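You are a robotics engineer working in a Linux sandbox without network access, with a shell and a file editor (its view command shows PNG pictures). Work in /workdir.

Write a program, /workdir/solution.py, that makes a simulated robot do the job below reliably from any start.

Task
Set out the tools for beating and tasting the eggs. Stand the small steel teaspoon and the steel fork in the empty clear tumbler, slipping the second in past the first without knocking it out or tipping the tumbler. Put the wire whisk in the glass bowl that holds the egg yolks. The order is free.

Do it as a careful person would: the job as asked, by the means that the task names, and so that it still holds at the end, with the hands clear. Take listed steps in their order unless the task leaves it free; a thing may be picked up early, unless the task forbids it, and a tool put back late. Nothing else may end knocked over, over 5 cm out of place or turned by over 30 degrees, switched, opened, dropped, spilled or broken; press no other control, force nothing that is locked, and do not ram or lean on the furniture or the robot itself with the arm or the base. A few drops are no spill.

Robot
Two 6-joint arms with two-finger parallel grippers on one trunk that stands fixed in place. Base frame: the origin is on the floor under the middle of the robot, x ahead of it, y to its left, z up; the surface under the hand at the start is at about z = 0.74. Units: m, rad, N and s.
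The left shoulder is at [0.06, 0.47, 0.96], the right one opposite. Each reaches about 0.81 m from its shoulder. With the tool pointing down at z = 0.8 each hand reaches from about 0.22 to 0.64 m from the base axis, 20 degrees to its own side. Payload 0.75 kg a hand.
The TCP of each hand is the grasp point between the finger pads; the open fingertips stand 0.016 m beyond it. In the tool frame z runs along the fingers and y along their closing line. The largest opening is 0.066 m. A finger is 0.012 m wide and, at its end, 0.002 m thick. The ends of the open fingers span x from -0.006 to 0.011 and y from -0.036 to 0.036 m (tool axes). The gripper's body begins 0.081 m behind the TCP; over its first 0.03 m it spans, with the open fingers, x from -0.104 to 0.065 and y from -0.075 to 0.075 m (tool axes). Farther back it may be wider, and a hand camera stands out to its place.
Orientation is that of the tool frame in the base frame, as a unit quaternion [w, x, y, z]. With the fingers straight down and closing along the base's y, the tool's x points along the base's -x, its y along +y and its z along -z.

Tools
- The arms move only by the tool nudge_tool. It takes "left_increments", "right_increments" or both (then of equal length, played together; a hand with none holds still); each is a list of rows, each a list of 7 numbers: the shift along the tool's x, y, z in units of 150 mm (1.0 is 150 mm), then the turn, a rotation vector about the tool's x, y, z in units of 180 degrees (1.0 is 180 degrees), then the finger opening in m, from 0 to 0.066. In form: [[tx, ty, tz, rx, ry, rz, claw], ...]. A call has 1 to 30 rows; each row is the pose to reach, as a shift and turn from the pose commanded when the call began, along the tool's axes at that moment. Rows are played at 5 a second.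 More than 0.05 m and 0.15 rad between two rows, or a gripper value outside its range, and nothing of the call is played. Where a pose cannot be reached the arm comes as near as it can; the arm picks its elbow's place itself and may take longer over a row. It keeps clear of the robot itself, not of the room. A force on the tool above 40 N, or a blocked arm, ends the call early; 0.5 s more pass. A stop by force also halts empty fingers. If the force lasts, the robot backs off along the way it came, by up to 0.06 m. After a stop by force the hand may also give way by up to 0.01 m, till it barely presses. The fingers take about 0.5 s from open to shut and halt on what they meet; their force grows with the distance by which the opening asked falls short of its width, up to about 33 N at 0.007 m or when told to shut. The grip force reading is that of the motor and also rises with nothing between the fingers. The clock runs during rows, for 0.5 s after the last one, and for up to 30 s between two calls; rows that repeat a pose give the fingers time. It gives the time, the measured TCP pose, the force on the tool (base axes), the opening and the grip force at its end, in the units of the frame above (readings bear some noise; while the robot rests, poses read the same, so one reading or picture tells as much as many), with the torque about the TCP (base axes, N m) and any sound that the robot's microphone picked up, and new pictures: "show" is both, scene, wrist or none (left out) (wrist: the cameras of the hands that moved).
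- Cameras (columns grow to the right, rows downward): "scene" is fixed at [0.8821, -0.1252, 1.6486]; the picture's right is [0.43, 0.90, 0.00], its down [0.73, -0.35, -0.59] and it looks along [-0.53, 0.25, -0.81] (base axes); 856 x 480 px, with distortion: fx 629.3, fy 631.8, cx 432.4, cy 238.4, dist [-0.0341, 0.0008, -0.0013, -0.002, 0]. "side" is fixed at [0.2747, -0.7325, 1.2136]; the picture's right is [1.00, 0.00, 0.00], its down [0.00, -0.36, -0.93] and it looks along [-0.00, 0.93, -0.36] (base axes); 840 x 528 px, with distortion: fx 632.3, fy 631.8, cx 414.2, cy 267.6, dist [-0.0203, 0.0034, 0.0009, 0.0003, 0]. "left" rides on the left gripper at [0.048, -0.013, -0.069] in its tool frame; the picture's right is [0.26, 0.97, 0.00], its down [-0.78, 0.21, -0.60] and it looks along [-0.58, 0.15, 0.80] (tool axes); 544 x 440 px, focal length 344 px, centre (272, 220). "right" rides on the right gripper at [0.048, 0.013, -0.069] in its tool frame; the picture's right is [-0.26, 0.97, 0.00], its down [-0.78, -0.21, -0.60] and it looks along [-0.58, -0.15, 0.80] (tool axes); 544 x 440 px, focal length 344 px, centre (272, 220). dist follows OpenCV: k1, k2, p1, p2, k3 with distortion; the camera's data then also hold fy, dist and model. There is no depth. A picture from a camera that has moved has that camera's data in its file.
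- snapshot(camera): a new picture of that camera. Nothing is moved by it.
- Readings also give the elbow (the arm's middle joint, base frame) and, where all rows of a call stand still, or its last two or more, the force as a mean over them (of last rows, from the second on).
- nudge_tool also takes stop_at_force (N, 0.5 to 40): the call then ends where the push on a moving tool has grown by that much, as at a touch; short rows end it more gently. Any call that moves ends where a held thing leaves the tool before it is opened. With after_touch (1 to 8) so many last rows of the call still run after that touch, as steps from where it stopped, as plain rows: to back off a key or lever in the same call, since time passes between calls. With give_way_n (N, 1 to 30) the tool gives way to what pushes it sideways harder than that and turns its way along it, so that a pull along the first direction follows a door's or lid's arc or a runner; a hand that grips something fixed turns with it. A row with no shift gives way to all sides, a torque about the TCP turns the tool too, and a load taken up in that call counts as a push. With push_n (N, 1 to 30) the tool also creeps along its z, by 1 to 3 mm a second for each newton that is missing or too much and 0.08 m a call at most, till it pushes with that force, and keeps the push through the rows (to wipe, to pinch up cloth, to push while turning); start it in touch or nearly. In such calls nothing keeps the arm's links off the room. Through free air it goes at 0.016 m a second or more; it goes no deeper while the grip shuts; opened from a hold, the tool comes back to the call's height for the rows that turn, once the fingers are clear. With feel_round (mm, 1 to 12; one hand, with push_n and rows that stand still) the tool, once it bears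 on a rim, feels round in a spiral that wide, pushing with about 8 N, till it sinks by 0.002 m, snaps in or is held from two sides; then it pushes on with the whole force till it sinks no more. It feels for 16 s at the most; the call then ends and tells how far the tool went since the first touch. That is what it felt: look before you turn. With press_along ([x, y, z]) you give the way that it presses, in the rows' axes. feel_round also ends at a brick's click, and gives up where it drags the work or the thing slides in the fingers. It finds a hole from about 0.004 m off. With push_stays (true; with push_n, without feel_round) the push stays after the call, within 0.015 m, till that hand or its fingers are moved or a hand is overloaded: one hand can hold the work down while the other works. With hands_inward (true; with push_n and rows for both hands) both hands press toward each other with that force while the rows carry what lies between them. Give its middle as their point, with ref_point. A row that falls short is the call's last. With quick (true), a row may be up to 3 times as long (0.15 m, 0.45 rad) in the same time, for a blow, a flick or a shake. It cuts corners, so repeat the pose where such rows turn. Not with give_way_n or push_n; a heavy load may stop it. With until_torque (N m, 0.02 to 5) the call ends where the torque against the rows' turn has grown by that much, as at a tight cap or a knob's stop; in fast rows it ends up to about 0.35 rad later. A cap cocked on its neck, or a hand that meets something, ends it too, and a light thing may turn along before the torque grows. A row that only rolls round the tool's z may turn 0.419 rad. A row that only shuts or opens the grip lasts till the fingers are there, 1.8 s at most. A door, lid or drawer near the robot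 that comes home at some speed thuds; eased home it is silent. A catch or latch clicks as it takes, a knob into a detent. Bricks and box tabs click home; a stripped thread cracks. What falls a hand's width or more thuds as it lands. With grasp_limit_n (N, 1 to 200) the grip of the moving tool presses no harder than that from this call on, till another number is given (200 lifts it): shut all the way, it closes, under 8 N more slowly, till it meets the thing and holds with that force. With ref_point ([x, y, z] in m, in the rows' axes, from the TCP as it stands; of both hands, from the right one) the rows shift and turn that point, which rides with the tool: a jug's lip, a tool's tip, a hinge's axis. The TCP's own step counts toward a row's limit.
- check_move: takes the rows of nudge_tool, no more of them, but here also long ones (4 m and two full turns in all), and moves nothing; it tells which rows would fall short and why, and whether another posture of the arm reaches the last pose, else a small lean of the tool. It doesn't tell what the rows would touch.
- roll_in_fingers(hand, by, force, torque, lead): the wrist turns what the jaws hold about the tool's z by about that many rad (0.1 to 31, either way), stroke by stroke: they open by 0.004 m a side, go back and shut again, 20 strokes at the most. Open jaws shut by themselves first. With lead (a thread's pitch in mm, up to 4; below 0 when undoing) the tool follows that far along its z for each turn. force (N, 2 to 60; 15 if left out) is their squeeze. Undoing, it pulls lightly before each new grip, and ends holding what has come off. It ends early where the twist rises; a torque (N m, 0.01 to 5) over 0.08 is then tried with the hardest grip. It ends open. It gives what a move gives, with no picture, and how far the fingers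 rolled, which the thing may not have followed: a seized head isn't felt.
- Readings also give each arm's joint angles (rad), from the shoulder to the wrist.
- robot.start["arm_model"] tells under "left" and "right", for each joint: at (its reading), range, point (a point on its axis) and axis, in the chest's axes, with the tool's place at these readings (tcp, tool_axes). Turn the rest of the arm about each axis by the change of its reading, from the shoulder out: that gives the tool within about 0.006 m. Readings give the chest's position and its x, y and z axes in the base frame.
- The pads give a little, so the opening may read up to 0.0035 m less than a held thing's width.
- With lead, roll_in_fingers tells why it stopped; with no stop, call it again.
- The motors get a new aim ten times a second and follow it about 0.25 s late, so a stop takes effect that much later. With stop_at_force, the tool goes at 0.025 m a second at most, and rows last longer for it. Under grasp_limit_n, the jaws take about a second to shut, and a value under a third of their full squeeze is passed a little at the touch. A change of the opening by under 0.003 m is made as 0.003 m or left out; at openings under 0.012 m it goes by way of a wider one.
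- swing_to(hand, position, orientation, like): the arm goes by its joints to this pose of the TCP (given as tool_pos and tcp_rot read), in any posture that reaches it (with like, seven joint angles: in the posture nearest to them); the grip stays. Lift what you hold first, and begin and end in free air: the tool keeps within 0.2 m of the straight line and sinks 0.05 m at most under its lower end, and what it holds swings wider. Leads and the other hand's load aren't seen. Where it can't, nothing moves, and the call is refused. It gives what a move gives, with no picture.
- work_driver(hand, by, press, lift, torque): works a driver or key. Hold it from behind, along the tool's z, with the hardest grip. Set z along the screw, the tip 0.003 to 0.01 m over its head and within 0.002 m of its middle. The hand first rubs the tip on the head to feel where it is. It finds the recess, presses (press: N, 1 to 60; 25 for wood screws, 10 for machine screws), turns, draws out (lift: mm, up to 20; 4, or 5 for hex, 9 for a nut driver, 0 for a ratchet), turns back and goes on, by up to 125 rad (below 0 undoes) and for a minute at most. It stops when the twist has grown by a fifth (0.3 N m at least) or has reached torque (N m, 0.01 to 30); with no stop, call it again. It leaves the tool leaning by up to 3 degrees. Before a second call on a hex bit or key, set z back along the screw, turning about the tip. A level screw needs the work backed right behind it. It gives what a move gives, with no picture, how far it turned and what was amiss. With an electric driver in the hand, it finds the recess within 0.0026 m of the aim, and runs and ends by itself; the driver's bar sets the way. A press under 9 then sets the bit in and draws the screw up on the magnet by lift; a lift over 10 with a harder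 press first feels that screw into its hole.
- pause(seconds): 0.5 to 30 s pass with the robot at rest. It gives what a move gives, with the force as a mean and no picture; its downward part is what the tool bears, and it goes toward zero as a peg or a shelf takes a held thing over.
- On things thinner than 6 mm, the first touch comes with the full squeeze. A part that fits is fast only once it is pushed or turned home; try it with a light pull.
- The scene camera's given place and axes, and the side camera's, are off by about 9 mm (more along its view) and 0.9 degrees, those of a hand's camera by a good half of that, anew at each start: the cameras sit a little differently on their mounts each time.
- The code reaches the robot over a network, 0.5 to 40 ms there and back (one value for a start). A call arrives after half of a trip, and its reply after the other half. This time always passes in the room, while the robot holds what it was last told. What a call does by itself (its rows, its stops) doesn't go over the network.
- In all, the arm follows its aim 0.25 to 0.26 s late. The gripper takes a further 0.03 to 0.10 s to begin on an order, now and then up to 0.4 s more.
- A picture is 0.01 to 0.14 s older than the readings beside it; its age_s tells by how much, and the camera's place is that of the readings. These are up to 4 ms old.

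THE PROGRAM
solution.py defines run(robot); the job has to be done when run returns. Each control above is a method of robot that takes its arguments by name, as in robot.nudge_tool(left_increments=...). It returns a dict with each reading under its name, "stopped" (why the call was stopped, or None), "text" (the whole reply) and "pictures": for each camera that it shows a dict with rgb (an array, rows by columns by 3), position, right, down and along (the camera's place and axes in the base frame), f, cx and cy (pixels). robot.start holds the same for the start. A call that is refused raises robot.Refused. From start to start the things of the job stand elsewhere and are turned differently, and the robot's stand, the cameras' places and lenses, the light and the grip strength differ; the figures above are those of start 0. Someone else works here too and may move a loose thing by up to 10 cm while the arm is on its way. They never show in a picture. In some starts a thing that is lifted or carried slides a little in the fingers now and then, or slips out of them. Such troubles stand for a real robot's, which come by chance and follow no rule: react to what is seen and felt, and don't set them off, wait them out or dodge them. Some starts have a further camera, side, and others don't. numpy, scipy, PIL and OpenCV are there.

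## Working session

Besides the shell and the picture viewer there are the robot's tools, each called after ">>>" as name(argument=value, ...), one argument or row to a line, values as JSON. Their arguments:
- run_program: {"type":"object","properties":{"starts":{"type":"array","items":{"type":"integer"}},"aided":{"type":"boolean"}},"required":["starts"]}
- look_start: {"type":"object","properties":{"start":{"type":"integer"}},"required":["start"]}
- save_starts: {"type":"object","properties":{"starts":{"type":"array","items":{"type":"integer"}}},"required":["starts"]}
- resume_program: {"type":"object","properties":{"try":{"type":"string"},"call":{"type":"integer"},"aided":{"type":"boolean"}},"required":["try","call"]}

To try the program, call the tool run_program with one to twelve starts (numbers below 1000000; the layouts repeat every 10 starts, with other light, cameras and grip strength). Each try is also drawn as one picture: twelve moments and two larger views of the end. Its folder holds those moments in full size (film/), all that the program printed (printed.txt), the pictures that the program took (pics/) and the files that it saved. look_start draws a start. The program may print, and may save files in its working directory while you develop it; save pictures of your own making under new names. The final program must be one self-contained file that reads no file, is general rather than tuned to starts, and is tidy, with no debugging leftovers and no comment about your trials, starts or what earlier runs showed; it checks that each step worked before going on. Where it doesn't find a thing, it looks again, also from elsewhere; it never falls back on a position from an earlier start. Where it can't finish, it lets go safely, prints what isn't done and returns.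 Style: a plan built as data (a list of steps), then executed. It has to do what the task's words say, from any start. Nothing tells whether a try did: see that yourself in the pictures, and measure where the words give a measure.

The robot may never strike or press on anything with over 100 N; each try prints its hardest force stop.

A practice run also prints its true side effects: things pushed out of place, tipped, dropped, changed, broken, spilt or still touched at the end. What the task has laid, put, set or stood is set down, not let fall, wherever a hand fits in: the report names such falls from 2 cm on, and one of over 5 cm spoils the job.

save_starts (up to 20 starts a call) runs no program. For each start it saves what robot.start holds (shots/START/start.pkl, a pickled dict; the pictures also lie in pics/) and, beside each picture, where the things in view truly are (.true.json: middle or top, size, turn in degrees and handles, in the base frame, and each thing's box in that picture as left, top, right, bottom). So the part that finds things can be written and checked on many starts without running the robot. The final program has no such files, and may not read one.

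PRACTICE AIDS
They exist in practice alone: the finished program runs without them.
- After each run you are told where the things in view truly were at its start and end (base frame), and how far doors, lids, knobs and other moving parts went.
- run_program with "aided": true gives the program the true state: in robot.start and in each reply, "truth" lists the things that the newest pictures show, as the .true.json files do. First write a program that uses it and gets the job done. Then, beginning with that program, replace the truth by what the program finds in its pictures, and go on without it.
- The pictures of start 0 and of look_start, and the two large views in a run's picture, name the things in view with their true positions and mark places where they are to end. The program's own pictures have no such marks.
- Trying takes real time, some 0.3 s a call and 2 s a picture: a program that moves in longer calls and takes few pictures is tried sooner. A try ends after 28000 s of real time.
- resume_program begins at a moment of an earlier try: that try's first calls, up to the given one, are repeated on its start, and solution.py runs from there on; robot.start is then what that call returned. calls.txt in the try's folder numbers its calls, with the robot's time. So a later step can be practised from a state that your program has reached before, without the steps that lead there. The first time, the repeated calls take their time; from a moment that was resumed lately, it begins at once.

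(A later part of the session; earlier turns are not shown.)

View /workdir/pics/m0.png

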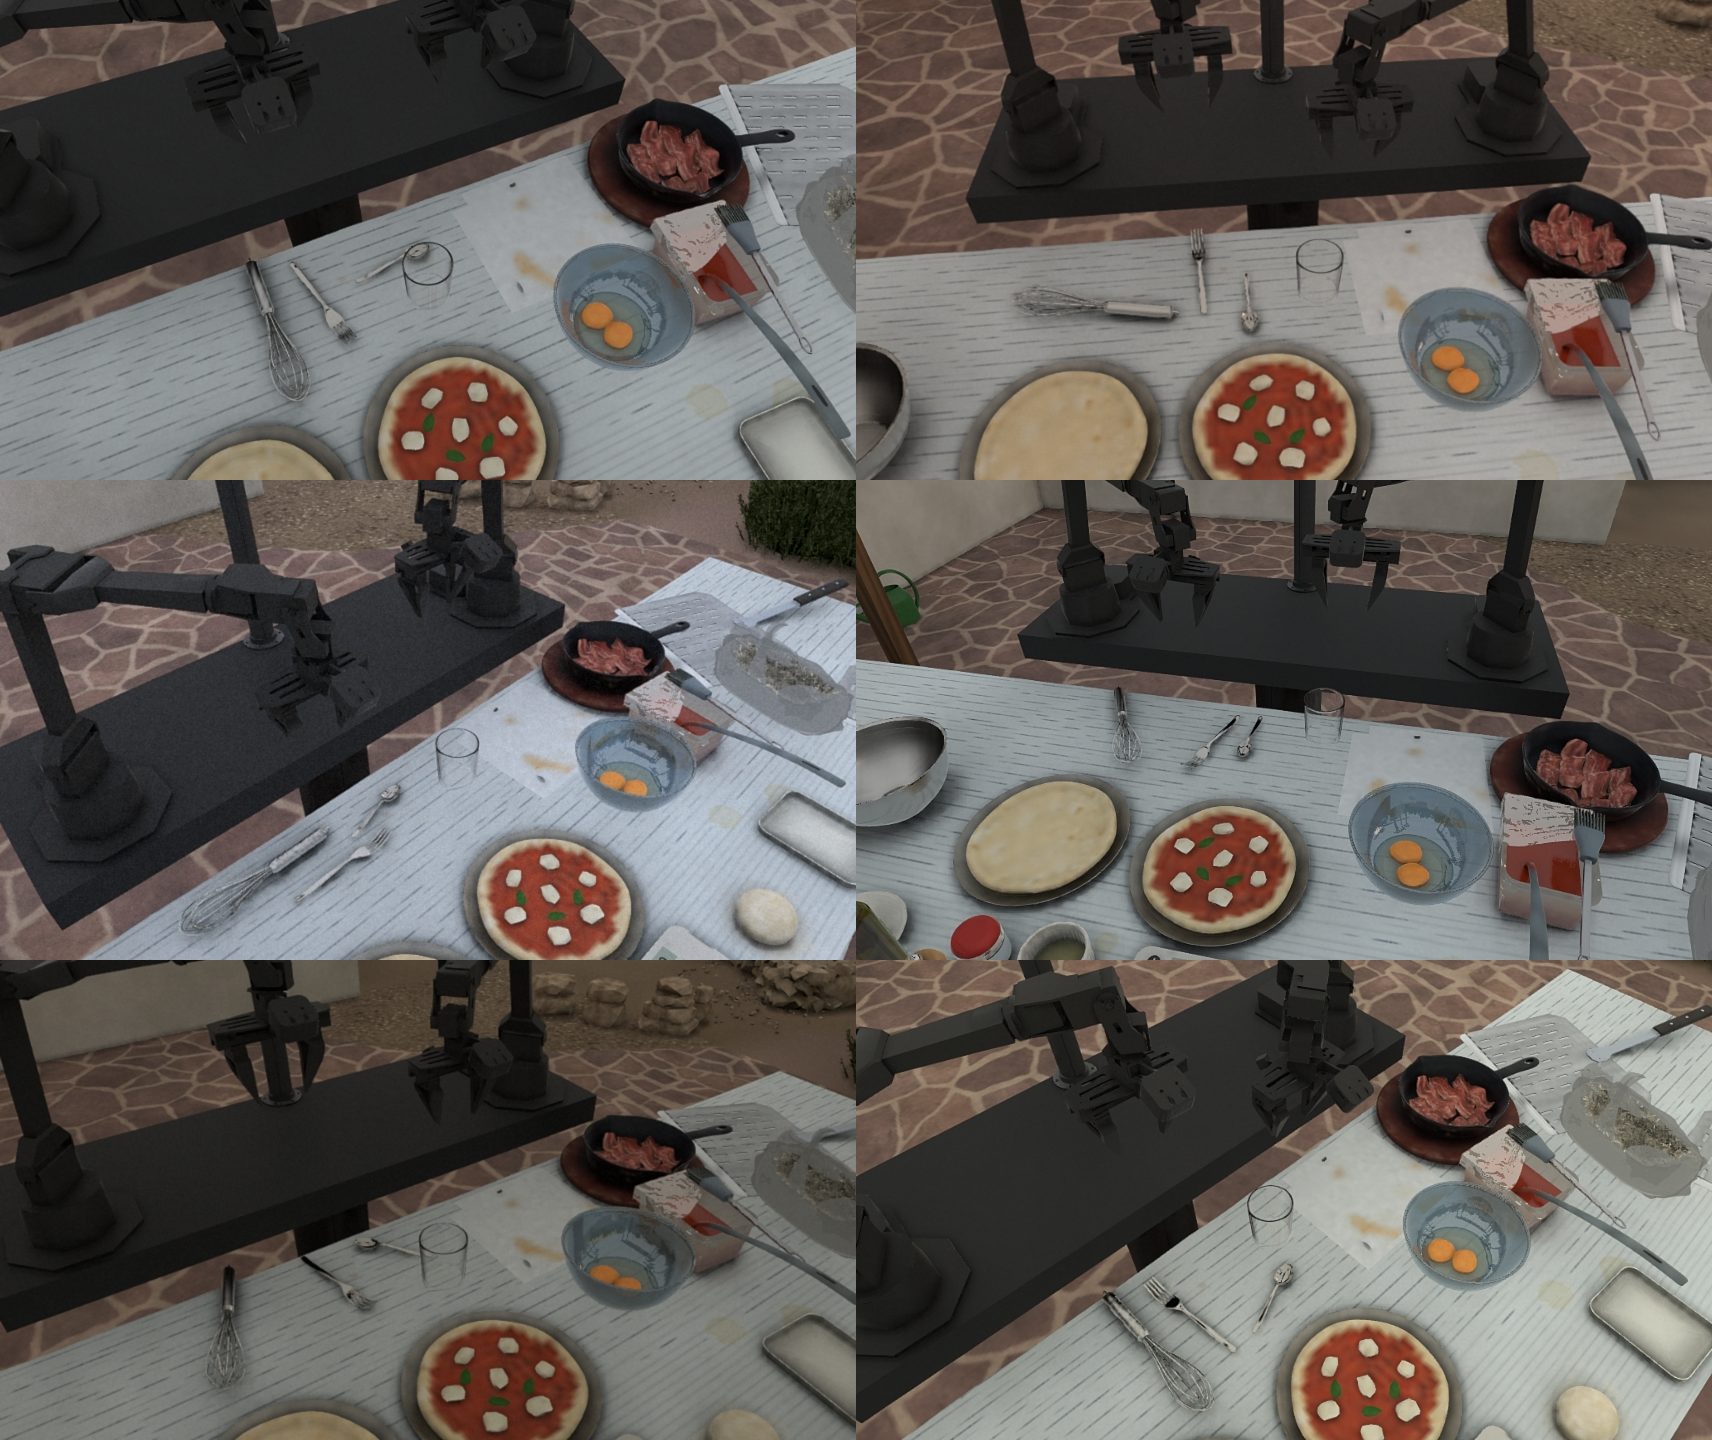

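View /workdir/pics/m1.png

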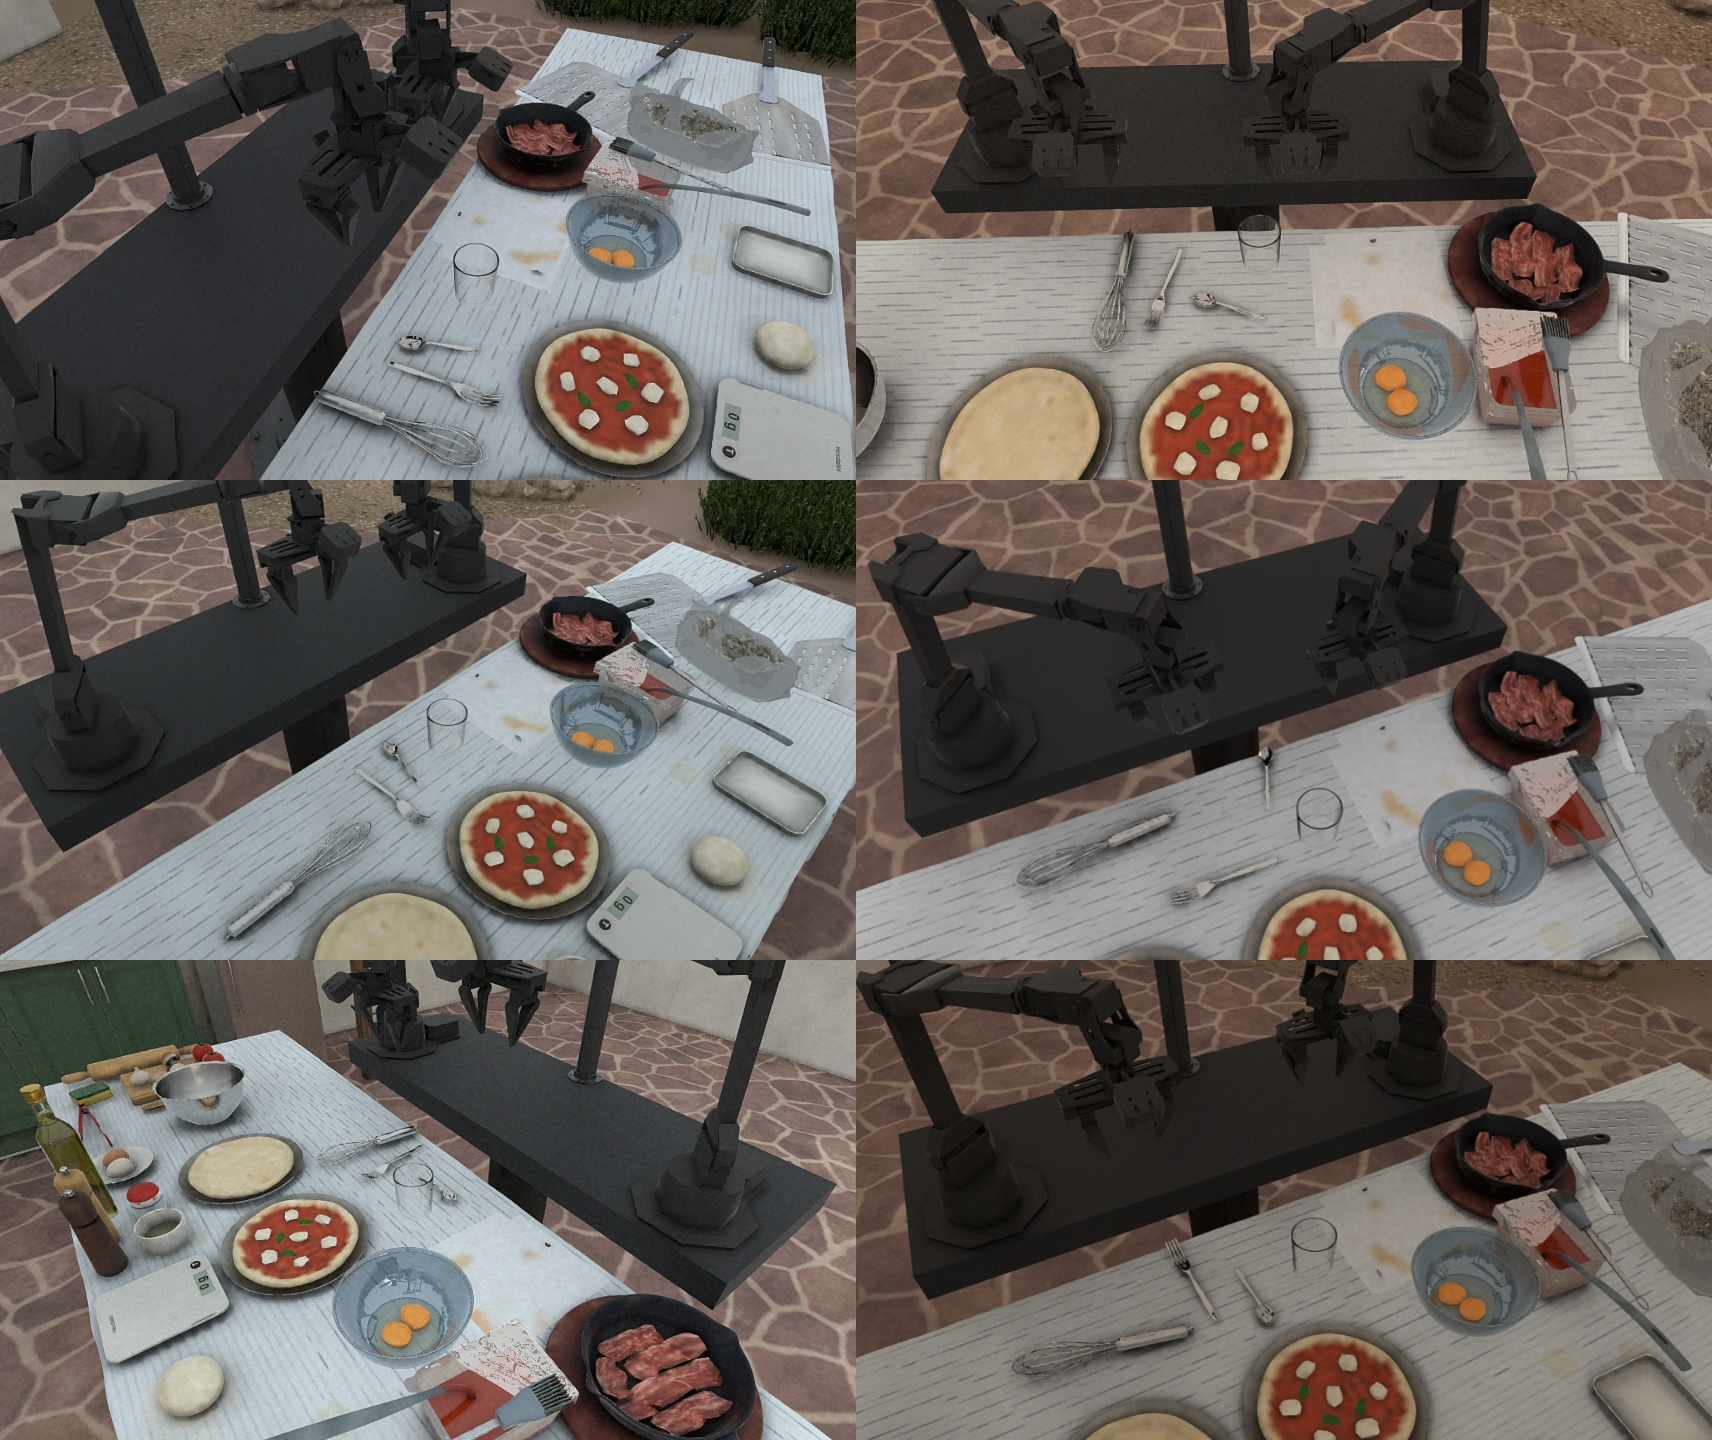

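```bash
cd /workdir; mkdir -p dev; cat > dev/common.py <<'E'
import json,pickle,glob,numpy as np,cv2
def load(s): return pickle.load(open(f'/workdir/shots/{s}/start.pkl','rb'))
def truth(s):
    th={}
    for f in glob.glob(f'/workdir/shots/{s}/pics/*.true.json'):
        for t in json.load(open(f))['things']:
            if 'centre' in t: th[t['name']]=t
    return th
def project(p,P):
    P=np.asarray(P,float)-p['position']
    x,y,z=P@p['right'],P@p['down'],P@p['along']
    x=x/z;y=y/z
    if 'dist' in p:
        k1,k2,p1,p2,k3=p['dist'];r2=x*x+y*y;g=1+k1*r2+k2*r2**2+k3*r2**3
        x,y=x*g+2*p1*x*y+p2*(r2+2*x*x),y*g+p1*(r2+2*y*y)+2*p2*x*y
    return np.stack([p['cx']+p['f']*x,p['cy']+p.get('fy',p['f'])*y],-1)
def topview(p,z=0.745,x0=0.15,x1=0.6,y0=-0.55,y1=0.25,res=0.001):
    xs=np.arange(x0,x1,res);ys=np.arange(y0,y1,res)
    X,Y=np.meshgrid(xs,ys,indexing='ij')
    uv=project(p,np.stack([X,Y,np.full_like(X,z)],-1)).astype(np.float32)
    return cv2.remap(p['rgb'],uv[...,0],uv[...,1],cv2.INTER_CUBIC)
E
cat > dev/a1.py <<'E'
from common import *
rows=[]
for s in [2,4,9]:
    st=load(s);th=truth(s);r=[]
    for c in ['scene','right']:
        p=st['pictures'][c];T=topview(p).copy()
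        for n in ['teaspoon','fork','whisk']:
            t=th[n];a=np.radians(t['yaw']);u=np.array([np.cos(a),np.sin(a)])*t['size'][0]/2
            for k,sg in enumerate((-1,1)):
                q=(np.array(t['centre'][:2])+sg*u-[0.15,-0.55])*1000
                cv2.circle(T,(int(q[1]),int(q[0])),3,(255,0,0) if k else (0,0,255),-1)
        r.append(T)
    rows.append(np.hstack(r))
cv2.imwrite('/workdir/pics/a1.png',np.vstack(rows)[...,::-1])
st=load(0)
for h in ['left','right']:
    m=st['arm_model'][h];P=np.array(m['point']);print(np.linalg.norm(np.diff(np.vstack([P,m['tcp']]),axis=0),axis=1))
for s in range(20):
    st=load(s);print(s,[(c,p['rgb'].shape,round(p['f'])) for c,p in st['pictures'].items()],st['pictures']['side']['position'])
E
cd dev; python3 a1.py; python3 -c "import mujoco" ; python3 -c "import torch"; python3 -c "import sklearn"; python3 -c "import matplotlib"; which gcc g++ cc; free -g
```

```text
[0.048      0.         0.30582417 0.19996267 0.09997905 0.10470864
 0.09500674]
[0.0481     0.         0.30590543 0.19995627 0.100005   0.1047086
 0.09500768]
0 [('scene', (480, 856, 3), 629), ('right', (440, 544, 3), 344), ('left', (440, 544, 3), 344), ('side', (528, 840, 3), 632)] [ 0.2747 -0.7325  1.2136]
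1 [('scene', (480, 856, 3), 629), ('right', (440, 544, 3), 344), ('left', (440, 544, 3), 344), ('side', (528, 840, 3), 697)] [ 1.0883 -1.1015  1.419 ]
2 [('scene', (480, 856, 3), 629), ('right', (440, 544, 3), 344), ('left', (440, 544, 3), 344), ('side', (528, 840, 3), 697)] [ 1.3024 -0.9747  1.1783]
3 [('scene', (480, 856, 3), 556), ('right', (440, 544, 3), 344), ('left', (440, 544, 3), 344), ('side', (528, 840, 3), 697)] [ 0.7993 -0.781   1.2446]
4 [('scene', (480, 856, 3), 629), ('right', (440, 544, 3), 344), ('left', (440, 544, 3), 344), ('side', (528, 840, 3), 697)] [ 0.5084 -0.9191  1.1774]
5 [('scene', (480, 856, 3), 596), ('right', (440, 544, 3), 344), ('left', (440, 544, 3), 344), ('side', (528, 840, 3), 697)] [ 1.2099 -0.8062  1.2646]
6 [('scene', (480, 856, 3), 560), ('right', (440, 544, 3), 344), ('left', (440, 544, 3), 344), ('side', (528, 840, 3), 688)] [ 0.1237 -0.7756  1.0982]
7 [('scene', (480, 856, 3), 557), ('right', (440, 544, 3), 344), ('left', (440, 544, 3), 344), ('side', (528, 840, 3), 697)] [ 1.5798 -0.1464  1.174 ]
8 [('scene', (480, 856, 3), 571), ('right', (440, 544, 3), 344), ('left', (440, 544, 3), 344), ('side', (528, 840, 3), 697)] [ 1.0053 -1.2156  1.26  ]
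9 [('scene', (480, 856, 3), 629), ('right', (440, 544, 3), 344), ('left', (440, 544, 3), 344), ('side', (528, 840, 3), 662)] [ 1.2696 -0.1874  1.286 ]
10 [('scene', (480, 856, 3), 485), ('right', (440, 544, 3), 344), ('left', (440, 544, 3), 344), ('side', (528, 840, 3), 678)] [ 1.0358 -0.4528  1.1649]
11 [('scene', (480, 856, 3), 629), ('right', (440, 544, 3), 344), ('left', (440, 544, 3), 344), ('side', (528, 840, 3), 697)] [ 0.7946 -1.2681  1.3874]
12 [('scene', (480, 856, 3), 629), ('right', (440, 544, 3), 344), ('left', (440, 544, 3), 344), ('side', (528, 840, 3), 664)] [ 0.6868 -0.9114  1.3106]
13 [('scene', (480, 856, 3), 629), ('right', (440, 544, 3), 344), ('left', (440, 544, 3), 344), ('side', (528, 840, 3), 675)] [ 1.0818 -0.5511  1.2304]
14 [('scene', (480, 856, 3), 607), ('right', (440, 544, 3), 344), ('left', (440, 544, 3), 344), ('side', (528, 840, 3), 584)] [0.7304 0.8056 1.2903]
15 [('scene', (480, 856, 3), 623), ('right', (440, 544, 3), 344), ('left', (440, 544, 3), 344), ('side', (528, 840, 3), 697)] [ 0.8223 -0.6998  1.0891]
16 [('scene', (480, 856, 3), 629), ('right', (440, 544, 3), 344), ('left', (440, 544, 3), 344), ('side', (528, 840, 3), 697)] [ 0.6139 -0.7772  1.1327]
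17 [('scene', (480, 856, 3), 629), ('right', (440, 544, 3), 344), ('left', (440, 544, 3), 344), ('side', (528, 840, 3), 697)] [0.2254 0.8993 1.2533]
18 [('scene', (480, 856, 3), 454), ('right', (440, 544, 3), 344), ('left', (440, 544, 3), 344), ('side', (528, 840, 3), 697)] [ 0.6428 -0.9986  1.1188]
19 [('scene', (480, 856, 3), 491), ('right', (440, 544, 3), 344), ('left', (440, 544, 3), 344), ('side', (528, 840, 3), 660)] [ 1.1664 -0.484   1.2976]
               total        used        free      shared  buff/cache   available
Mem:               3           0           3           0           0           3
Swap:              0           0           0Traceback (most recent call last):
  File "<string>", line 1, in <module>
    import torch
ModuleNotFoundError: No module named 'torch'
Traceback (most recent call last):
  File "<string>", line 1, in <module>
    import sklearn
ModuleNotFoundError: No module named 'sklearn'
Traceback (most recent call last):
  File "<string>", line 1, in <module>
    import matplotlib
ModuleNotFoundError: No module named 'matplotlib'
which: no gcc in (/usr/local/sbin:/usr/local/bin:/usr/sbin:/usr/bin:/sbin:/bin)
which: no g++ in (/usr/local/sbin:/usr/local/bin:/usr/sbin:/usr/bin:/sbin:/bin)
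which: no cc in (/usr/local/sbin:/usr/local/bin:/usr/sbin:/usr/bin:/sbin:/bin)
```

View /workdir/pics/a1.png

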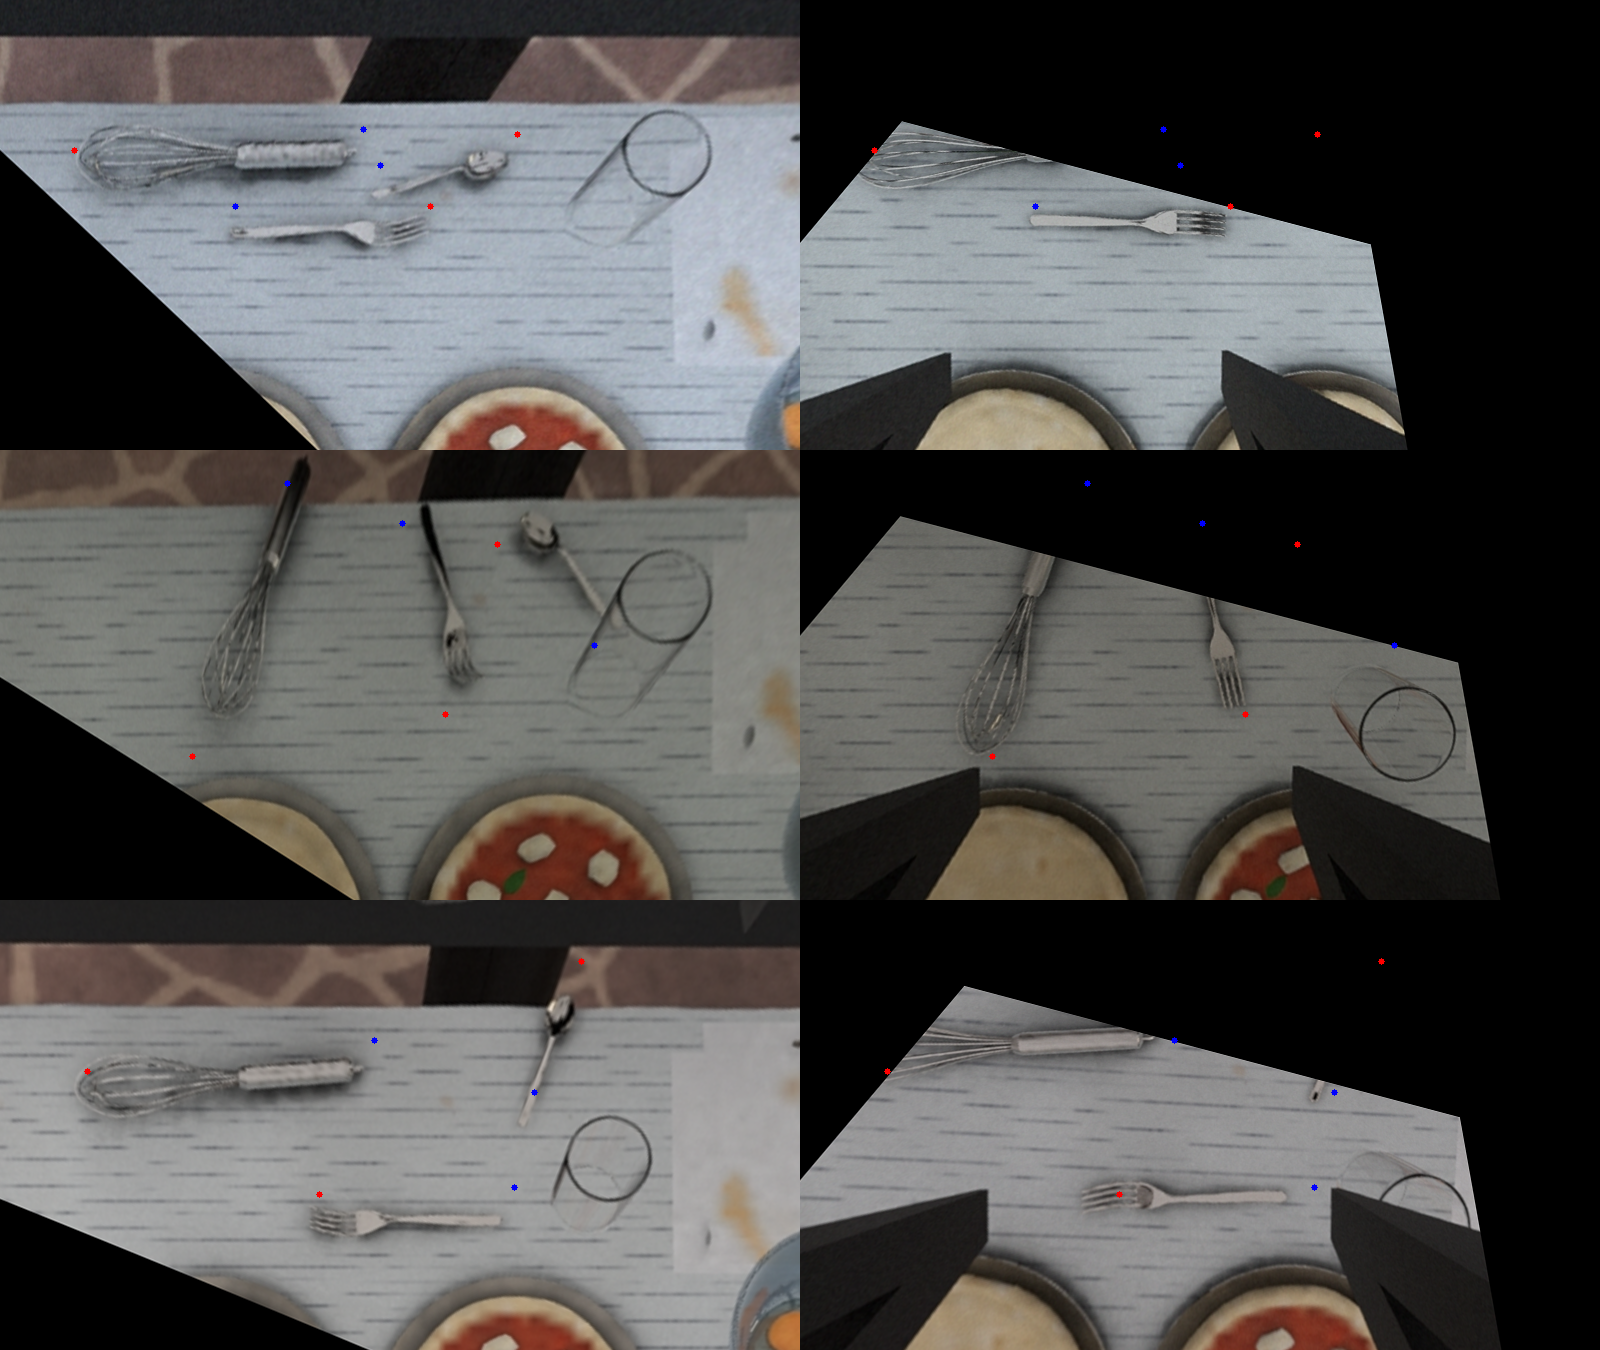

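```bash
cd /workdir; cat > dev/lib0.py <<'E'
import numpy as np, cv2, pickle
from scipy.spatial.transform import Rotation as Rot
np.set_printoptions(precision=4, suppress=True, linewidth=160)
UP=np.array([0,0,1.0])
def rz(a): return Rot.from_rotvec([0,0,a]).as_matrix()
def ry(a): return Rot.from_rotvec([0,a,0]).as_matrix()
def rx(a): return Rot.from_rotvec([a,0,0]).as_matrix()
def unit(v): return np.asarray(v,float)/np.linalg.norm(v)
def hd(a): return np.array([np.cos(a),np.sin(a),0.])
def tool_rot(yaw,pitch=0.0):
    "tool -x points along yaw; pitch>0 tilts the fingers toward yaw"
    return rz(yaw)@ry(np.pi-pitch)
class Arm:
    def __init__(s,robot,name,log):
        s.robot,s.name,s.log=robot,name,log
        m=robot.start['arm_model'][name]
        P=np.array(m['point']);s.sh=P[1]+robot.start['chest position']
        s.sg=m['axis'][0][2]
        s.l1=np.linalg.norm(P[3]-P[1]);s.l2=np.linalg.norm(P[5]-P[3]);s.l3=np.linalg.norm(m['tcp']-P[5])
        e=P[3]-P[1];s.off=np.arctan2(e@hd(s.sg*m['at'][0]),e[2])-m['at'][1]
        s.rng=np.array(m['range']);s.read(robot.start);s.cp,s.cR=s.p.copy(),s.R.copy();s.grip=0.066
    def read(s,r):
        n=s.name;s.p=np.array(r[n+'_tool_pos']);s.R=Rot.from_quat(np.roll(r[n+'_tcp_rot'],-1)).as_matrix()
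        s.q=np.array(r[n+'_joint angles']);s.w=r[n+'_grip_width'];s.F=np.array(r[n+'_ft_force']);s.gf=r[n+'_grip_force'];s.last=r
    def fk(s,q):
        B=rz(s.sg*q[0]);R=B@ry(q[1]+q[3]);W=s.sh+B@ry(q[1]+s.off)@UP*s.l1+R@UP*s.l2
        R=R@rz(s.sg*q[4])@ry(q[5])@rz(s.sg*q[6]);return W+R[:,2]*s.l3,R
    def ik(s,p,R,flip=False):
        W=p-R[:,2]*s.l3-s.sh;d=np.linalg.norm(W)
        c=(d*d-s.l1**2-s.l2**2)/(2*s.l1*s.l2)
        if abs(c)>1: return None
        b=np.arccos(c);h=np.arctan2(W[1],W[0])
        a=np.arctan2(np.hypot(W[0],W[1]),W[2])-np.arctan2(s.l2*np.sin(b),s.l1+s.l2*np.cos(b))
        M=(rz(h)@ry(a+b)).T@R;k=-1 if flip else 1
        q=np.array([s.sg*h,a-s.off,0,b+s.off,s.sg*np.arctan2(k*M[1,2],k*M[0,2]),k*np.arccos(np.clip(M[2,2],-1,1)),s.sg*np.arctan2(k*M[2,1],-k*M[2,0])])
        return q
    def margin(s,q):
        if q is None: return -9
        m=np.minimum(q-s.rng[:,0],s.rng[:,1]-q);m[2]=9;m[3]=q[3]-s.off-0.2;return m.min()
    def say(s,tag):
        e=Rot.from_matrix(s.R@s.cR.T).as_rotvec()
        print(f"[{len(s.log)}] t={s.last['time']:.1f} {s.name} {tag}: p={s.p} p-cmd={(s.p-s.cp)*1000} rot={np.degrees(e).round(1)} F={s.F} w={s.w} gf={s.gf} q={s.q.round(2)} stop={s.last['stopped']}")
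    def play(s,poses,grip=None,tag='',**kw):
        if grip is not None: s.grip=grip
        show=kw.pop('show',None)
        while poses:
            n=min(30,len(poses))
            for i in range(n):
                if Rot.from_matrix(s.cR.T@poses[i][1]).magnitude()>2.9: n=i;break
            part,poses=poses[:n],poses[n:]
            rows=[[*(s.cR.T@(p-s.cp)/0.15),*(Rot.from_matrix(s.cR.T@R).as_rotvec()/np.pi),s.grip] for p,R in part]
            k=dict(kw)
            if show and not poses: k['show']=show
            r=s.robot.nudge_tool(**{s.name+'_increments':[[float(v) for v in x] for x in rows]},**k)
            s.cp,s.cR=part[-1];s.read(r);s.log.append((tag,s.name,r));s.say(tag)
            if r['stopped']:
                print(r['text'].split('truth')[0][:600]);s.cp,s.cR=s.p.copy(),s.R.copy();break
        return r
    def line(s,p,R=None,step=0.03,turn=0.12,hold=0,**kw):
        R=s.cR if R is None else R;p=np.array(p,float);w=Rot.from_matrix(s.cR.T@R).as_rotvec()
        n=max(1,int(np.ceil(max(np.linalg.norm(p-s.cp)/step,np.linalg.norm(w)/turn))))
        P=[(s.cp+(p-s.cp)*t,s.cR@Rot.from_rotvec(w*t).as_matrix()) for t in np.arange(1,n+1)/n]
        return s.play(P+[P[-1]]*hold,**kw)
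    def joints(s,p,R,**kw):
        q0=s.ik(s.cp,s.cR);q1=s.ik(p,R);print('  q1',q1)
        n=2
        while True:
            P=[s.fk(q0+(q1-q0)*t) for t in np.arange(n+1)/n]
            if all(np.linalg.norm(a[0]-b[0])<0.04 and Rot.from_matrix(a[1].T@b[1]).magnitude()<0.14 for a,b in zip(P,P[1:])): break
            n+=1
        return s.play(P[1:],**kw)
    def settle(s,p,R,**kw):
        return s.line(s.cp+p-s.p,R@s.R.T@s.cR,**kw)
def things(r,th=None):
    th={} if th is None else th
    t=r.get('truth')
    if isinstance(t,dict): t=t.get('things',t)
    for x in t or []:
        if 'centre' in x: th[x['name']]=x
    return th
def tell(r,names=('teaspoon','fork','whisk','tumbler')):
    th=things(r)
    for n in names:
        if n in th: print('    ',{k:v for k,v in th[n].items() if k!='box'})
E
cat > dev/e1.py <<'E'
def run(robot):
    log=[];A=Arm(robot,'right',log);L=Arm(robot,'left',log)
    print(robot.start['truth'] if len(str(robot.start['truth']))<300 else str(robot.start['truth'])[:300])
    th=things(robot.start)
    print(A.fk(A.q),A.p,A.ik(A.p,A.R),A.q,L.ik(L.p,L.R),L.q)
    t=th['fork'];yaw=np.radians(t['yaw']);u=hd(yaw);c=np.array(t['centre'])
    g=c-u*0.04;g[2]=0.74
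    al=np.radians(15);R=tool_rot(yaw,al)
    # left hand looks at the work
    L.line([0.3,0.3,1.05],tag='away')
    A.joints(g+UP*0.12,R,tag='hover',show='both')
    A.settle(g+UP*0.12,R,tag='settle',hold=2)
    A.line(A.cp-UP*0.06,tag='low',grip=0.04,show='both')
    for i in range(4):
        A.line(A.cp-UP*0.008,tag='down',step=0.004)
    for i in range(8):
        A.line(A.cp-UP*0.003,tag='down',step=0.003)
    r=A.line(A.cp,tag='shut',grip=0.0,hold=4,show='both');tell(r)
    r=A.line(A.cp+UP*0.10,tag='lift',step=0.015,show='both');tell(r)
    print(r['text'][:1500])
E
cat dev/lib0.py dev/e1.py > solution.py
```

```text
(no output)
```

>>> run_program(
  starts=[0],
  aided=true,
)

```text
start 0: the program ran to its end; ended at 22 s after 18 calls; force stops 1, the hardest at 40 N; side effects: fork is still touched; picture: runs/002_start0/film.png
truly, at the start (base frame, m): teaspoon middle [0.325, 0.049, 0.747], turned 95.0 degrees; tumbler top [0.401, 0.081, 0.752], turned 4.0 degrees; fork middle [0.344, -0.087, 0.751], turned 12.0 degrees; whisk middle [0.36, -0.17, 0.767], turned 0.0 degrees; glass bowl middle [0.583, 0.321, 0.783], turned 0.0 degrees; tumbler middle [0.401, 0.081, 0.786], turned 4.0 degrees; burnt crumb middle [0.256, 0.32, 0.743], turned 95.0 degrees; clean paper towel middle [0.378, 0.305, 0.74], its own corners [[0.264, 0.19, 0.74], [0.492, 0.19, 0.74], [0.492, 0.42, 0.74], [0.264, 0.42, 0.74]], 100% lying open; stained paper towel middle [0.358, 0.338, 0.741], its own corners [[0.233, 0.223, 0.74], [0.483, 0.225, 0.741], [0.482, 0.453, 0.74], [0.23, 0.451, 0.74]], 100% lying open; piece of mozzarella middle [0.573, 0.009, 0.754], turned 114.0 degrees
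truly, at the end (base frame, m): teaspoon middle [0.325, 0.049, 0.747], turned 95.0 degrees; tumbler top [0.401, 0.081, 0.752], turned 4.0 degrees; fork middle [0.34, -0.092, 0.832], turned 12.0 degrees; whisk middle [0.36, -0.17, 0.767], turned 0.0 degrees; glass bowl middle [0.583, 0.321, 0.783], turned 0.0 degrees; tumbler middle [0.401, 0.081, 0.786], turned 4.0 degrees; piece of mozzarella middle [0.573, 0.009, 0.754], turned 114.0 degrees; burnt crumb middle [0.256, 0.32, 0.743], turned 95.0 degrees; stained paper towel middle [0.358, 0.338, 0.741], its own corners [[0.233, 0.223, 0.74], [0.483, 0.225, 0.741], [0.482, 0.453, 0.74], [0.23, 0.451, 0.74]], 100% lying open; clean paper towel middle [0.378, 0.305, 0.74], its own corners [[0.264, 0.19, 0.74], [0.492, 0.19, 0.74], [0.492, 0.42, 0.74], [0.264, 0.42, 0.74]], 100% lying open; basil leaf middle [0.604, -0.009, 0.752], turned 140.0 degrees; piece of mozzarella middle [0.62, -0.041, 0.754], turned 71.0 degrees; piece of mozzarella middle [0.594, 0.075, 0.754], turned 167.0 degrees; piece of mozzarella middle [0.634, 0.027, 0.754], turned 160.0 degrees; cling film middle [0.537, 0.511, 0.817], turned -7.0 degrees; margherita pizza middle [0.64, 0.025, 0.75], turned 40.0 degrees
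p=[ 0.3052 -0.0936  0.7588] p-cmd=[0.8 1.3 3. ] rot=[ 0.6 -0.  -0.4] F=[0.3 0.5 3.2] w=0.0088 gf=32.7 q=[ 1.09  0.59  0.    1.84 -0.39  0.58  1.19] stop=None
     {'name': 'teaspoon', 'centre': [0.325, 0.049, 0.747], 'size': [0.14, 0.029, 0.014], 'yaw': 95.0, 'tilt': 0, 'foot_top_z': [0.74, 0.754], 'handles': [[0.327, 0.03, 0.747]]}
     {'name': 'fork', 'centre': [0.344, -0.087, 0.751], 'size': [0.195, 0.025, 0.022], 'yaw': 12.0, 'tilt': 0, 'foot_top_z': [0.74, 0.762], 'handles': [[0.317, -0.093, 0.747]]}
     {'name': 'whisk', 'centre': [0.36, -0.17, 0.767], 'size': [0.289, 0.056, 0.053], 'yaw': 0.0, 'tilt': 0, 'foot_top_z': [0.74, 0.793], 'handles': [[0.28, -0.172, 0.754]]}
     {'name': 'tumbler', 'centre': [0.401, 0.081, 0.786], 'size': [0.08, 0.078, 0.092], 'yaw': 4.0, 'tilt': 0, 'foot_top_z': [0.74, 0.832]}
[18] t=21.9 right lift: p=[ 0.3022 -0.0995  0.8412] p-cmd=[ -2.2  -4.6 -14.6] rot=[-1.2  0.8 -0.4] F=[ -0.9  -3.  -10. ] w=0.0088 gf=32.7 q=[ 1.09  0.4   0.    1.81 -0.29  0.81  1.06] stop=None
     {'name': 'teaspoon', 'centre': [0.325, 0.049, 0.747], 'size': [0.14, 0.029, 0.014], 'yaw': 95.0, 'tilt': 0, 'foot_top_z': [0.74, 0.754], 'handles': [[0.327, 0.03, 0.747]]}
     {'name': 'fork', 'centre': [0.34, -0.092, 0.832], 'size': [0.195, 0.025, 0.022], 'yaw': 12.0, 'tilt': 1, 'foot_top_z': [0.819, 0.845], 'handles': [[0.313, -0.098, 0.829]]}
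     {'name': 'whisk', 'centre': [0.36, -0.17, 0.767], 'size': [0.289, 0.056, 0.053], 'yaw': 0.0, 'tilt': 0, 'foot_top_z': [0.74, 0.793], 'handles': [[0.28, -0.172, 0.754]]}
     {'name': 'tumbler', 'centre': [0.401, 0.081, 0.786], 'size': [0.08, 0.078, 0.092], 'yaw': 4.0, 'tilt': 0, 'foot_top_z': [0.74, 0.832]}
time: 21.9
left_tool_pos: [0.2998, 0.2991, 1.0468]
left_tcp_rot: [-0.009, 0.0, 1.0, 0.006]
left_ft_force: [0.7, 0.1, 0.4]
left_torque: [0.04, 0.25, -0.04]
left_grip_width: 0.066
left_grip_force: 0.1
left_joint angles: [0.62, -0.197, 0.0, 1.833, 0.0, 1.529, 0.618]
left_elbow: [0.0599, 0.47, 1.2661]
right_tool_pos: [0.3022, -0.0995, 0.8412]
right_tcp_rot: [0.126, -0.104, 0.987, 0.0]
right_ft_force: [-0.9, -3.0, -10.0]
right_torque: [0.29, -0.16, 0.12]
right_grip_width: 0.0088
right_grip_force: 32.7
right_joint angles: [1.086, 0.4, 0.0, 1.808, -0.288, 0.812, 1.061]
right_elbow: [0.1401, -0.3181, 1.2129]
right joints allow a turn about the tool's z of: [1.92, -4.014]
chest position: [0.0, -0.0002, 0.9601]
chest axes: [[1.0, 0.0, 0.0], [0.0, 1.0, 0.0], [0.0, 0.0, 1.0]]
stops so far: 1, the hardest at 40 N
```

```bash
cd /workdir; ls runs/002_start0 runs/002_start0/*; head -c 6000 runs/002_start0/printed.txt; cat runs/002_start0/calls.txt | cut -c1-200
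```

```text
runs/002_start0/calls.txt
runs/002_start0/film.png
runs/002_start0/printed.txt
runs/002_start0/solution.py

runs/002_start0:
calls.txt
film
film.png
pics
printed.txt
solution.py

runs/002_start0/film:
00_0s.png
01_4s.png
02_4s.png
03_6s.png
04_11s.png
05_11s.png
06_17s.png
07_17s.png
08_20s.png
09_22s.png
10_22s.png
11_22s.png

runs/002_start0/pics:
000_left.json
000_left.png
000_right.json
000_right.png
000_scene.json
000_scene.png
000_side.json
000_side.png
002_right.json
002_right.png
002_scene.json
002_scene.png
004_right.json
004_right.png
004_scene.json
004_scene.png
019_right.json
019_right.png
019_scene.json
019_scene.png
020_right.json
020_right.png
020_scene.json
020_scene.png
[{'name': 'teaspoon', 'centre': [0.325, 0.049, 0.747], 'size': [0.14, 0.029, 0.014], 'yaw': 95.0, 'tilt': 0, 'foot_top_z': [0.74, 0.754], 'handles': [[0.327, 0.03, 0.747]]}, {'name': 'tumbler', 'top': [0.401, 0.081, 0.752], 'size': [0.049, 0.049], 'yaw': 4.0}, {'name': 'fork', 'centre': [0.344, -0.0
(array([ 0.2778, -0.0833,  1.0753]), array([[-1.    , -0.    , -0.0066],
       [ 0.    ,  0.9999, -0.0117],
       [ 0.0066, -0.0117, -0.9999]])) [ 0.2783 -0.083   1.0749] [ 1.0577  0.3209  0.      1.0873 -0.0007  1.7468  1.0576] [1.058 0.319 0.    1.089 0.    1.747 1.058] [0.869  0.0972 0.     1.309  0.001  1.7466 0.8692] [0.869 0.098 0.    1.309 0.002 1.747 0.869]
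[1] t=1.7 left away: p=[0.3007 0.2969 1.0474] p-cmd=[ 0.7 -3.1 -2.6] rot=[ 0.3  0.7 -0.1] F=[11.3 -9.4  5.3] w=0.066 gf=0.1 q=[ 0.62 -0.19  0.    1.82  0.    1.53  0.62] stop=None
  q1 [ 1.0806  0.3658  0.      1.7918 -0.2712  0.8317  1.0392]
[2] t=3.6 right hover: p=[ 0.308  -0.0927  0.871 ] p-cmd=[ 3.1259  2.6165 11.    ] rot=[ 1.1 -0.4 -0.6] F=[2.3 2.3 5.3] w=0.066 gf=0.0 q=[ 1.08  0.35  0.    1.78 -0.26  0.84  1.04] stop=None
[3] t=4.8 right settle: p=[ 0.305  -0.0959  0.8586] p-cmd=[3.2518 2.0329 9.6   ] rot=[ 1.  -0.6 -0.2] F=[1.8 2.8 7.2] w=0.066 gf=0.0 q=[ 1.08  0.37  0.    1.8  -0.28  0.83  1.04] stop=None
[4] t=5.9 right low: p=[ 0.3048 -0.0942  0.7992] p-cmd=[ 3.0518  3.7329 10.2   ] rot=[ 1.  -0.5 -0.3] F=[2.6 4.8 6.7] w=0.0399 gf=0.1 q=[ 1.08  0.49  0.    1.83 -0.32  0.68  1.1 ] stop=None
[5] t=7.1 right down: p=[ 0.3046 -0.0944  0.7897] p-cmd=[2.8518 3.5329 8.7   ] rot=[ 1.  -0.5 -0. ] F=[1.7 2.8 6. ] w=0.0399 gf=0.0 q=[ 1.08  0.51  0.    1.83 -0.33  0.65  1.11] stop=None
[6] t=8.2 right down: p=[ 0.3046 -0.0943  0.7809] p-cmd=[2.8518 3.6329 7.9   ] rot=[ 0.9 -0.5  0.1] F=[1. 2. 6.] w=0.0399 gf=0.1 q=[ 1.08  0.53  0.    1.83 -0.34  0.63  1.13] stop=None
[7] t=9.3 right down: p=[ 0.3047 -0.0942  0.7735] p-cmd=[2.9518 3.7329 8.5   ] rot=[ 0.9 -0.5 -0.3] F=[1.5 2.7 6. ] w=0.0399 gf=0.1 q=[ 1.08  0.55  0.    1.83 -0.35  0.62  1.14] stop=None
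[8] t=10.5 right down: p=[ 0.3044 -0.0944  0.7656] p-cmd=[2.6518 3.5329 8.6   ] rot=[ 0.8 -0.4 -0.2] F=[1.5 1.7 6. ] w=0.0399 gf=0.0 q=[ 1.08  0.57  0.    1.84 -0.36  0.6   1.15] stop=None
[9] t=11.4 right down: p=[ 0.3044 -0.0944  0.7619] p-cmd=[2.6518 3.5329 7.9   ] rot=[ 0.8 -0.5 -0. ] F=[0.8 2.5 5.6] w=0.0399 gf=0.1 q=[ 1.08  0.58  0.    1.84 -0.37  0.59  1.15] stop=None
[10] t=12.3 right down: p=[ 0.3043 -0.095   0.7589] p-cmd=[2.5518 2.9329 7.9   ] rot=[ 0.7 -0.4 -0.1] F=[-0.9 -0.6  5.8] w=0.0399 gf=0.1 q=[ 1.08  0.58  0.    1.84 -0.37  0.58  1.16] stop=None
[11] t=13.3 right down: p=[ 0.3044 -0.0947  0.7588] p-cmd=[ 2.6518  3.2329 10.8   ] rot=[ 0.9 -0.5 -0.3] F=[-0.9 -1.4 12.9] w=0.0405 gf=1.7 q=[ 1.08  0.58  0.    1.84 -0.38  0.58  1.17] stop=None
[12] t=14.2 right down: p=[ 0.3045 -0.0945  0.7588] p-cmd=[ 2.7518  3.4329 13.8   ] rot=[ 0.9 -0.6 -0.2] F=[ -6.4 -10.9  19.5] w=0.0406 gf=1.8 q=[ 1.08  0.58  0.    1.84 -0.38  0.58  1.17] stop=None
[13] t=15.1 right down: p=[ 0.3044 -0.0945  0.7588] p-cmd=[ 2.6518  3.4329 16.8   ] rot=[ 0.9 -0.8 -0.3] F=[ -9.2 -13.8  25.2] w=0.041 gf=3.6 q=[ 1.09  0.59  0.    1.84 -0.38  0.58  1.17] stop=None
[14] t=16.0 right down: p=[ 0.3044 -0.0943  0.7588] p-cmd=[ 2.6518  3.6329 19.8   ] rot=[ 0.9 -0.8 -0.4] F=[-10.  -11.4  30.5] w=0.0415 gf=4.9 q=[ 1.09  0.59  0.    1.84 -0.38  0.58  1.18] stop=None
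[15] t=17.3 right down: p=[ 0.3044 -0.0949  0.7588] p-cmd=[ 2.6518  3.0329 22.8   ] rot=[ 0.7 -0.9 -0.4] F=[-2.  -3.2  1.1] w=0.0403 gf=1.1 q=[ 1.09  0.59  0.    1.84 -0.39  0.58  1.18] stop=stopped in row 2 (right hand): the force on the tool passed its limit at 40 N (the readings are from after the stop); the commanded pose is now the measured one
time: 17.3
left_tool_pos: [0.2998, 0.2992, 1.0469]
left_tcp_rot: [-0.009, -0.001, 1.0, 0.006]
left_ft_force: [1.5, 0.0, 3.0]
left_torque: [0.13, 0.32, -0.03]
left_grip_width: 0.066
left_grip_force: 0.1
left_joint angles: [0.618, -0.197, 0.0, 1.833, 0.002, 1.529, 0.618]
left_elbow: [0.0599, 0.47, 1.2661]
right_tool_pos: [0.3044, -0.0949, 0.7588]
right_tcp_rot: [0.134, -0.106, 0.985, 0.01]
right_ft_force: [-2.0, -3.2, 1.1]
right_torque: [0.16, -0.15, 0.12]
right_grip_width: 0.0403
right_grip_force: 1.1
right_joint angles: [1.086, 0.586, 0.0, 1.836, -0.386, 0.585, 1.178]
right_elbow: [0.16, -0.27
[16] t=18.2 right down: p=[ 0.3045 -0.0948  0.7589] p-cmd=[0.1 0.1 3.1] rot=[ 0.2  0.  -0.3] F=[-0.3  1.9  6.8] w=0.0405 gf=1.3 q=[ 1.09  0.59  0.    1.84 -0.39  0.58  1.18] stop=None
[17] t=20.0 right shut: p=[ 0.3052 -0.0936  0.7588] p-cmd=[0.8 1.3 3. ] rot=[ 0.6 -0.  -0.4] F=[0.3 0.5 3.2] w=0.0088 gf=32.7 q=[ 1.09  0.59  0.    1.84 -0.39  0.58  1.19] stop=None
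     {'name': 'teaspoon', 'centre': [0.325, 0.049, 0.747], 'size': [0.14, 0.029, 0.014], 'yaw': 95.0, 'tilt': 0, 'foot_top_z': [0.74, 0.754], 'handles': [[0.327, 0.03, 0.747]]}
     {'name': 'fork', 'centre': [0.344, -0.087, 0.751], 'size': [0.195, 0.025, 0.022], 'yaw': 12.0, 'tilt': 0, 'foot_top_z': [0.74, 0.762], 'handles': [[0.317, -0.093, 0.747]]}
     {'name': 'whisk', 'centre': [0.36, -0.17, 0.767], 'size': [0.289, 0.056, 0.053], 'yaw': 0.0, 'tilt': 0, 'foot_top_z': [0.74, 0.793], 'handles': [[0.28, -0.172, 0.754]]}
     {'name': 'tumbler', 'centre': [0.401, 0.081, 0.786], 'size': [0.08, 0.078, 0.092], 'yaw': 4.0, 'tilt': 0, 'foot_top_z': [0.74, 0.832]}
[18] t=21.9 right lift: p=[ 0.3022 -0.0995  0.8412] p-cmd=[ -2.2  -4.6 -14.6] rot=[-1.2  0.8 -0.4] F=[ -0.9  -3.  -10. ] w=0.0088 gf=32.7 q=[ 1.09  0.4   0.    1.81 -0.29  0.81  1.06] stop=None
     {'name': 'teaspoon', 'centre': [0.325, 0.049, 0.747], 'size': [0.14, 0.029, 0.014], 'yaw': 95.0, 'tilt': 0, 'foot_top_z': [0.74, 0.754], 'handles': [[0.327, 0.03, 0.747]]}
     {'name': 'fork', 'centre': [0.34, -0.092, 0.832], 'size': [0.195, 0.025, 0.022], 'yaw': 12.0, 'tilt': 1, 'foot_top_z': [0.819, 0.845], 'handles': [[0.313, -0.098, 0.829]]}
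     {'name': 'whisk', 'centre': [0.36, -0.17, 0.767], 's1 1.7 s nudge_tool
2 3.6 s nudge_tool
3 4.8 s nudge_tool
4 5.9 s nudge_tool
5 7.1 s nudge_tool
6 8.2 s nudge_tool
7 9.3 s nudge_tool
8 10.5 s nudge_tool
9 11.4 s nudge_tool
10 12.3 s nudge_tool
11 13.3 s nudge_tool
12 14.2 s nudge_tool
13 15.1 s nudge_tool
14 16.0 s nudge_tool
15 17.3 s nudge_tool
16 18.2 s nudge_tool
17 20.0 s nudge_tool
18 21.9 s nudge_tool
```

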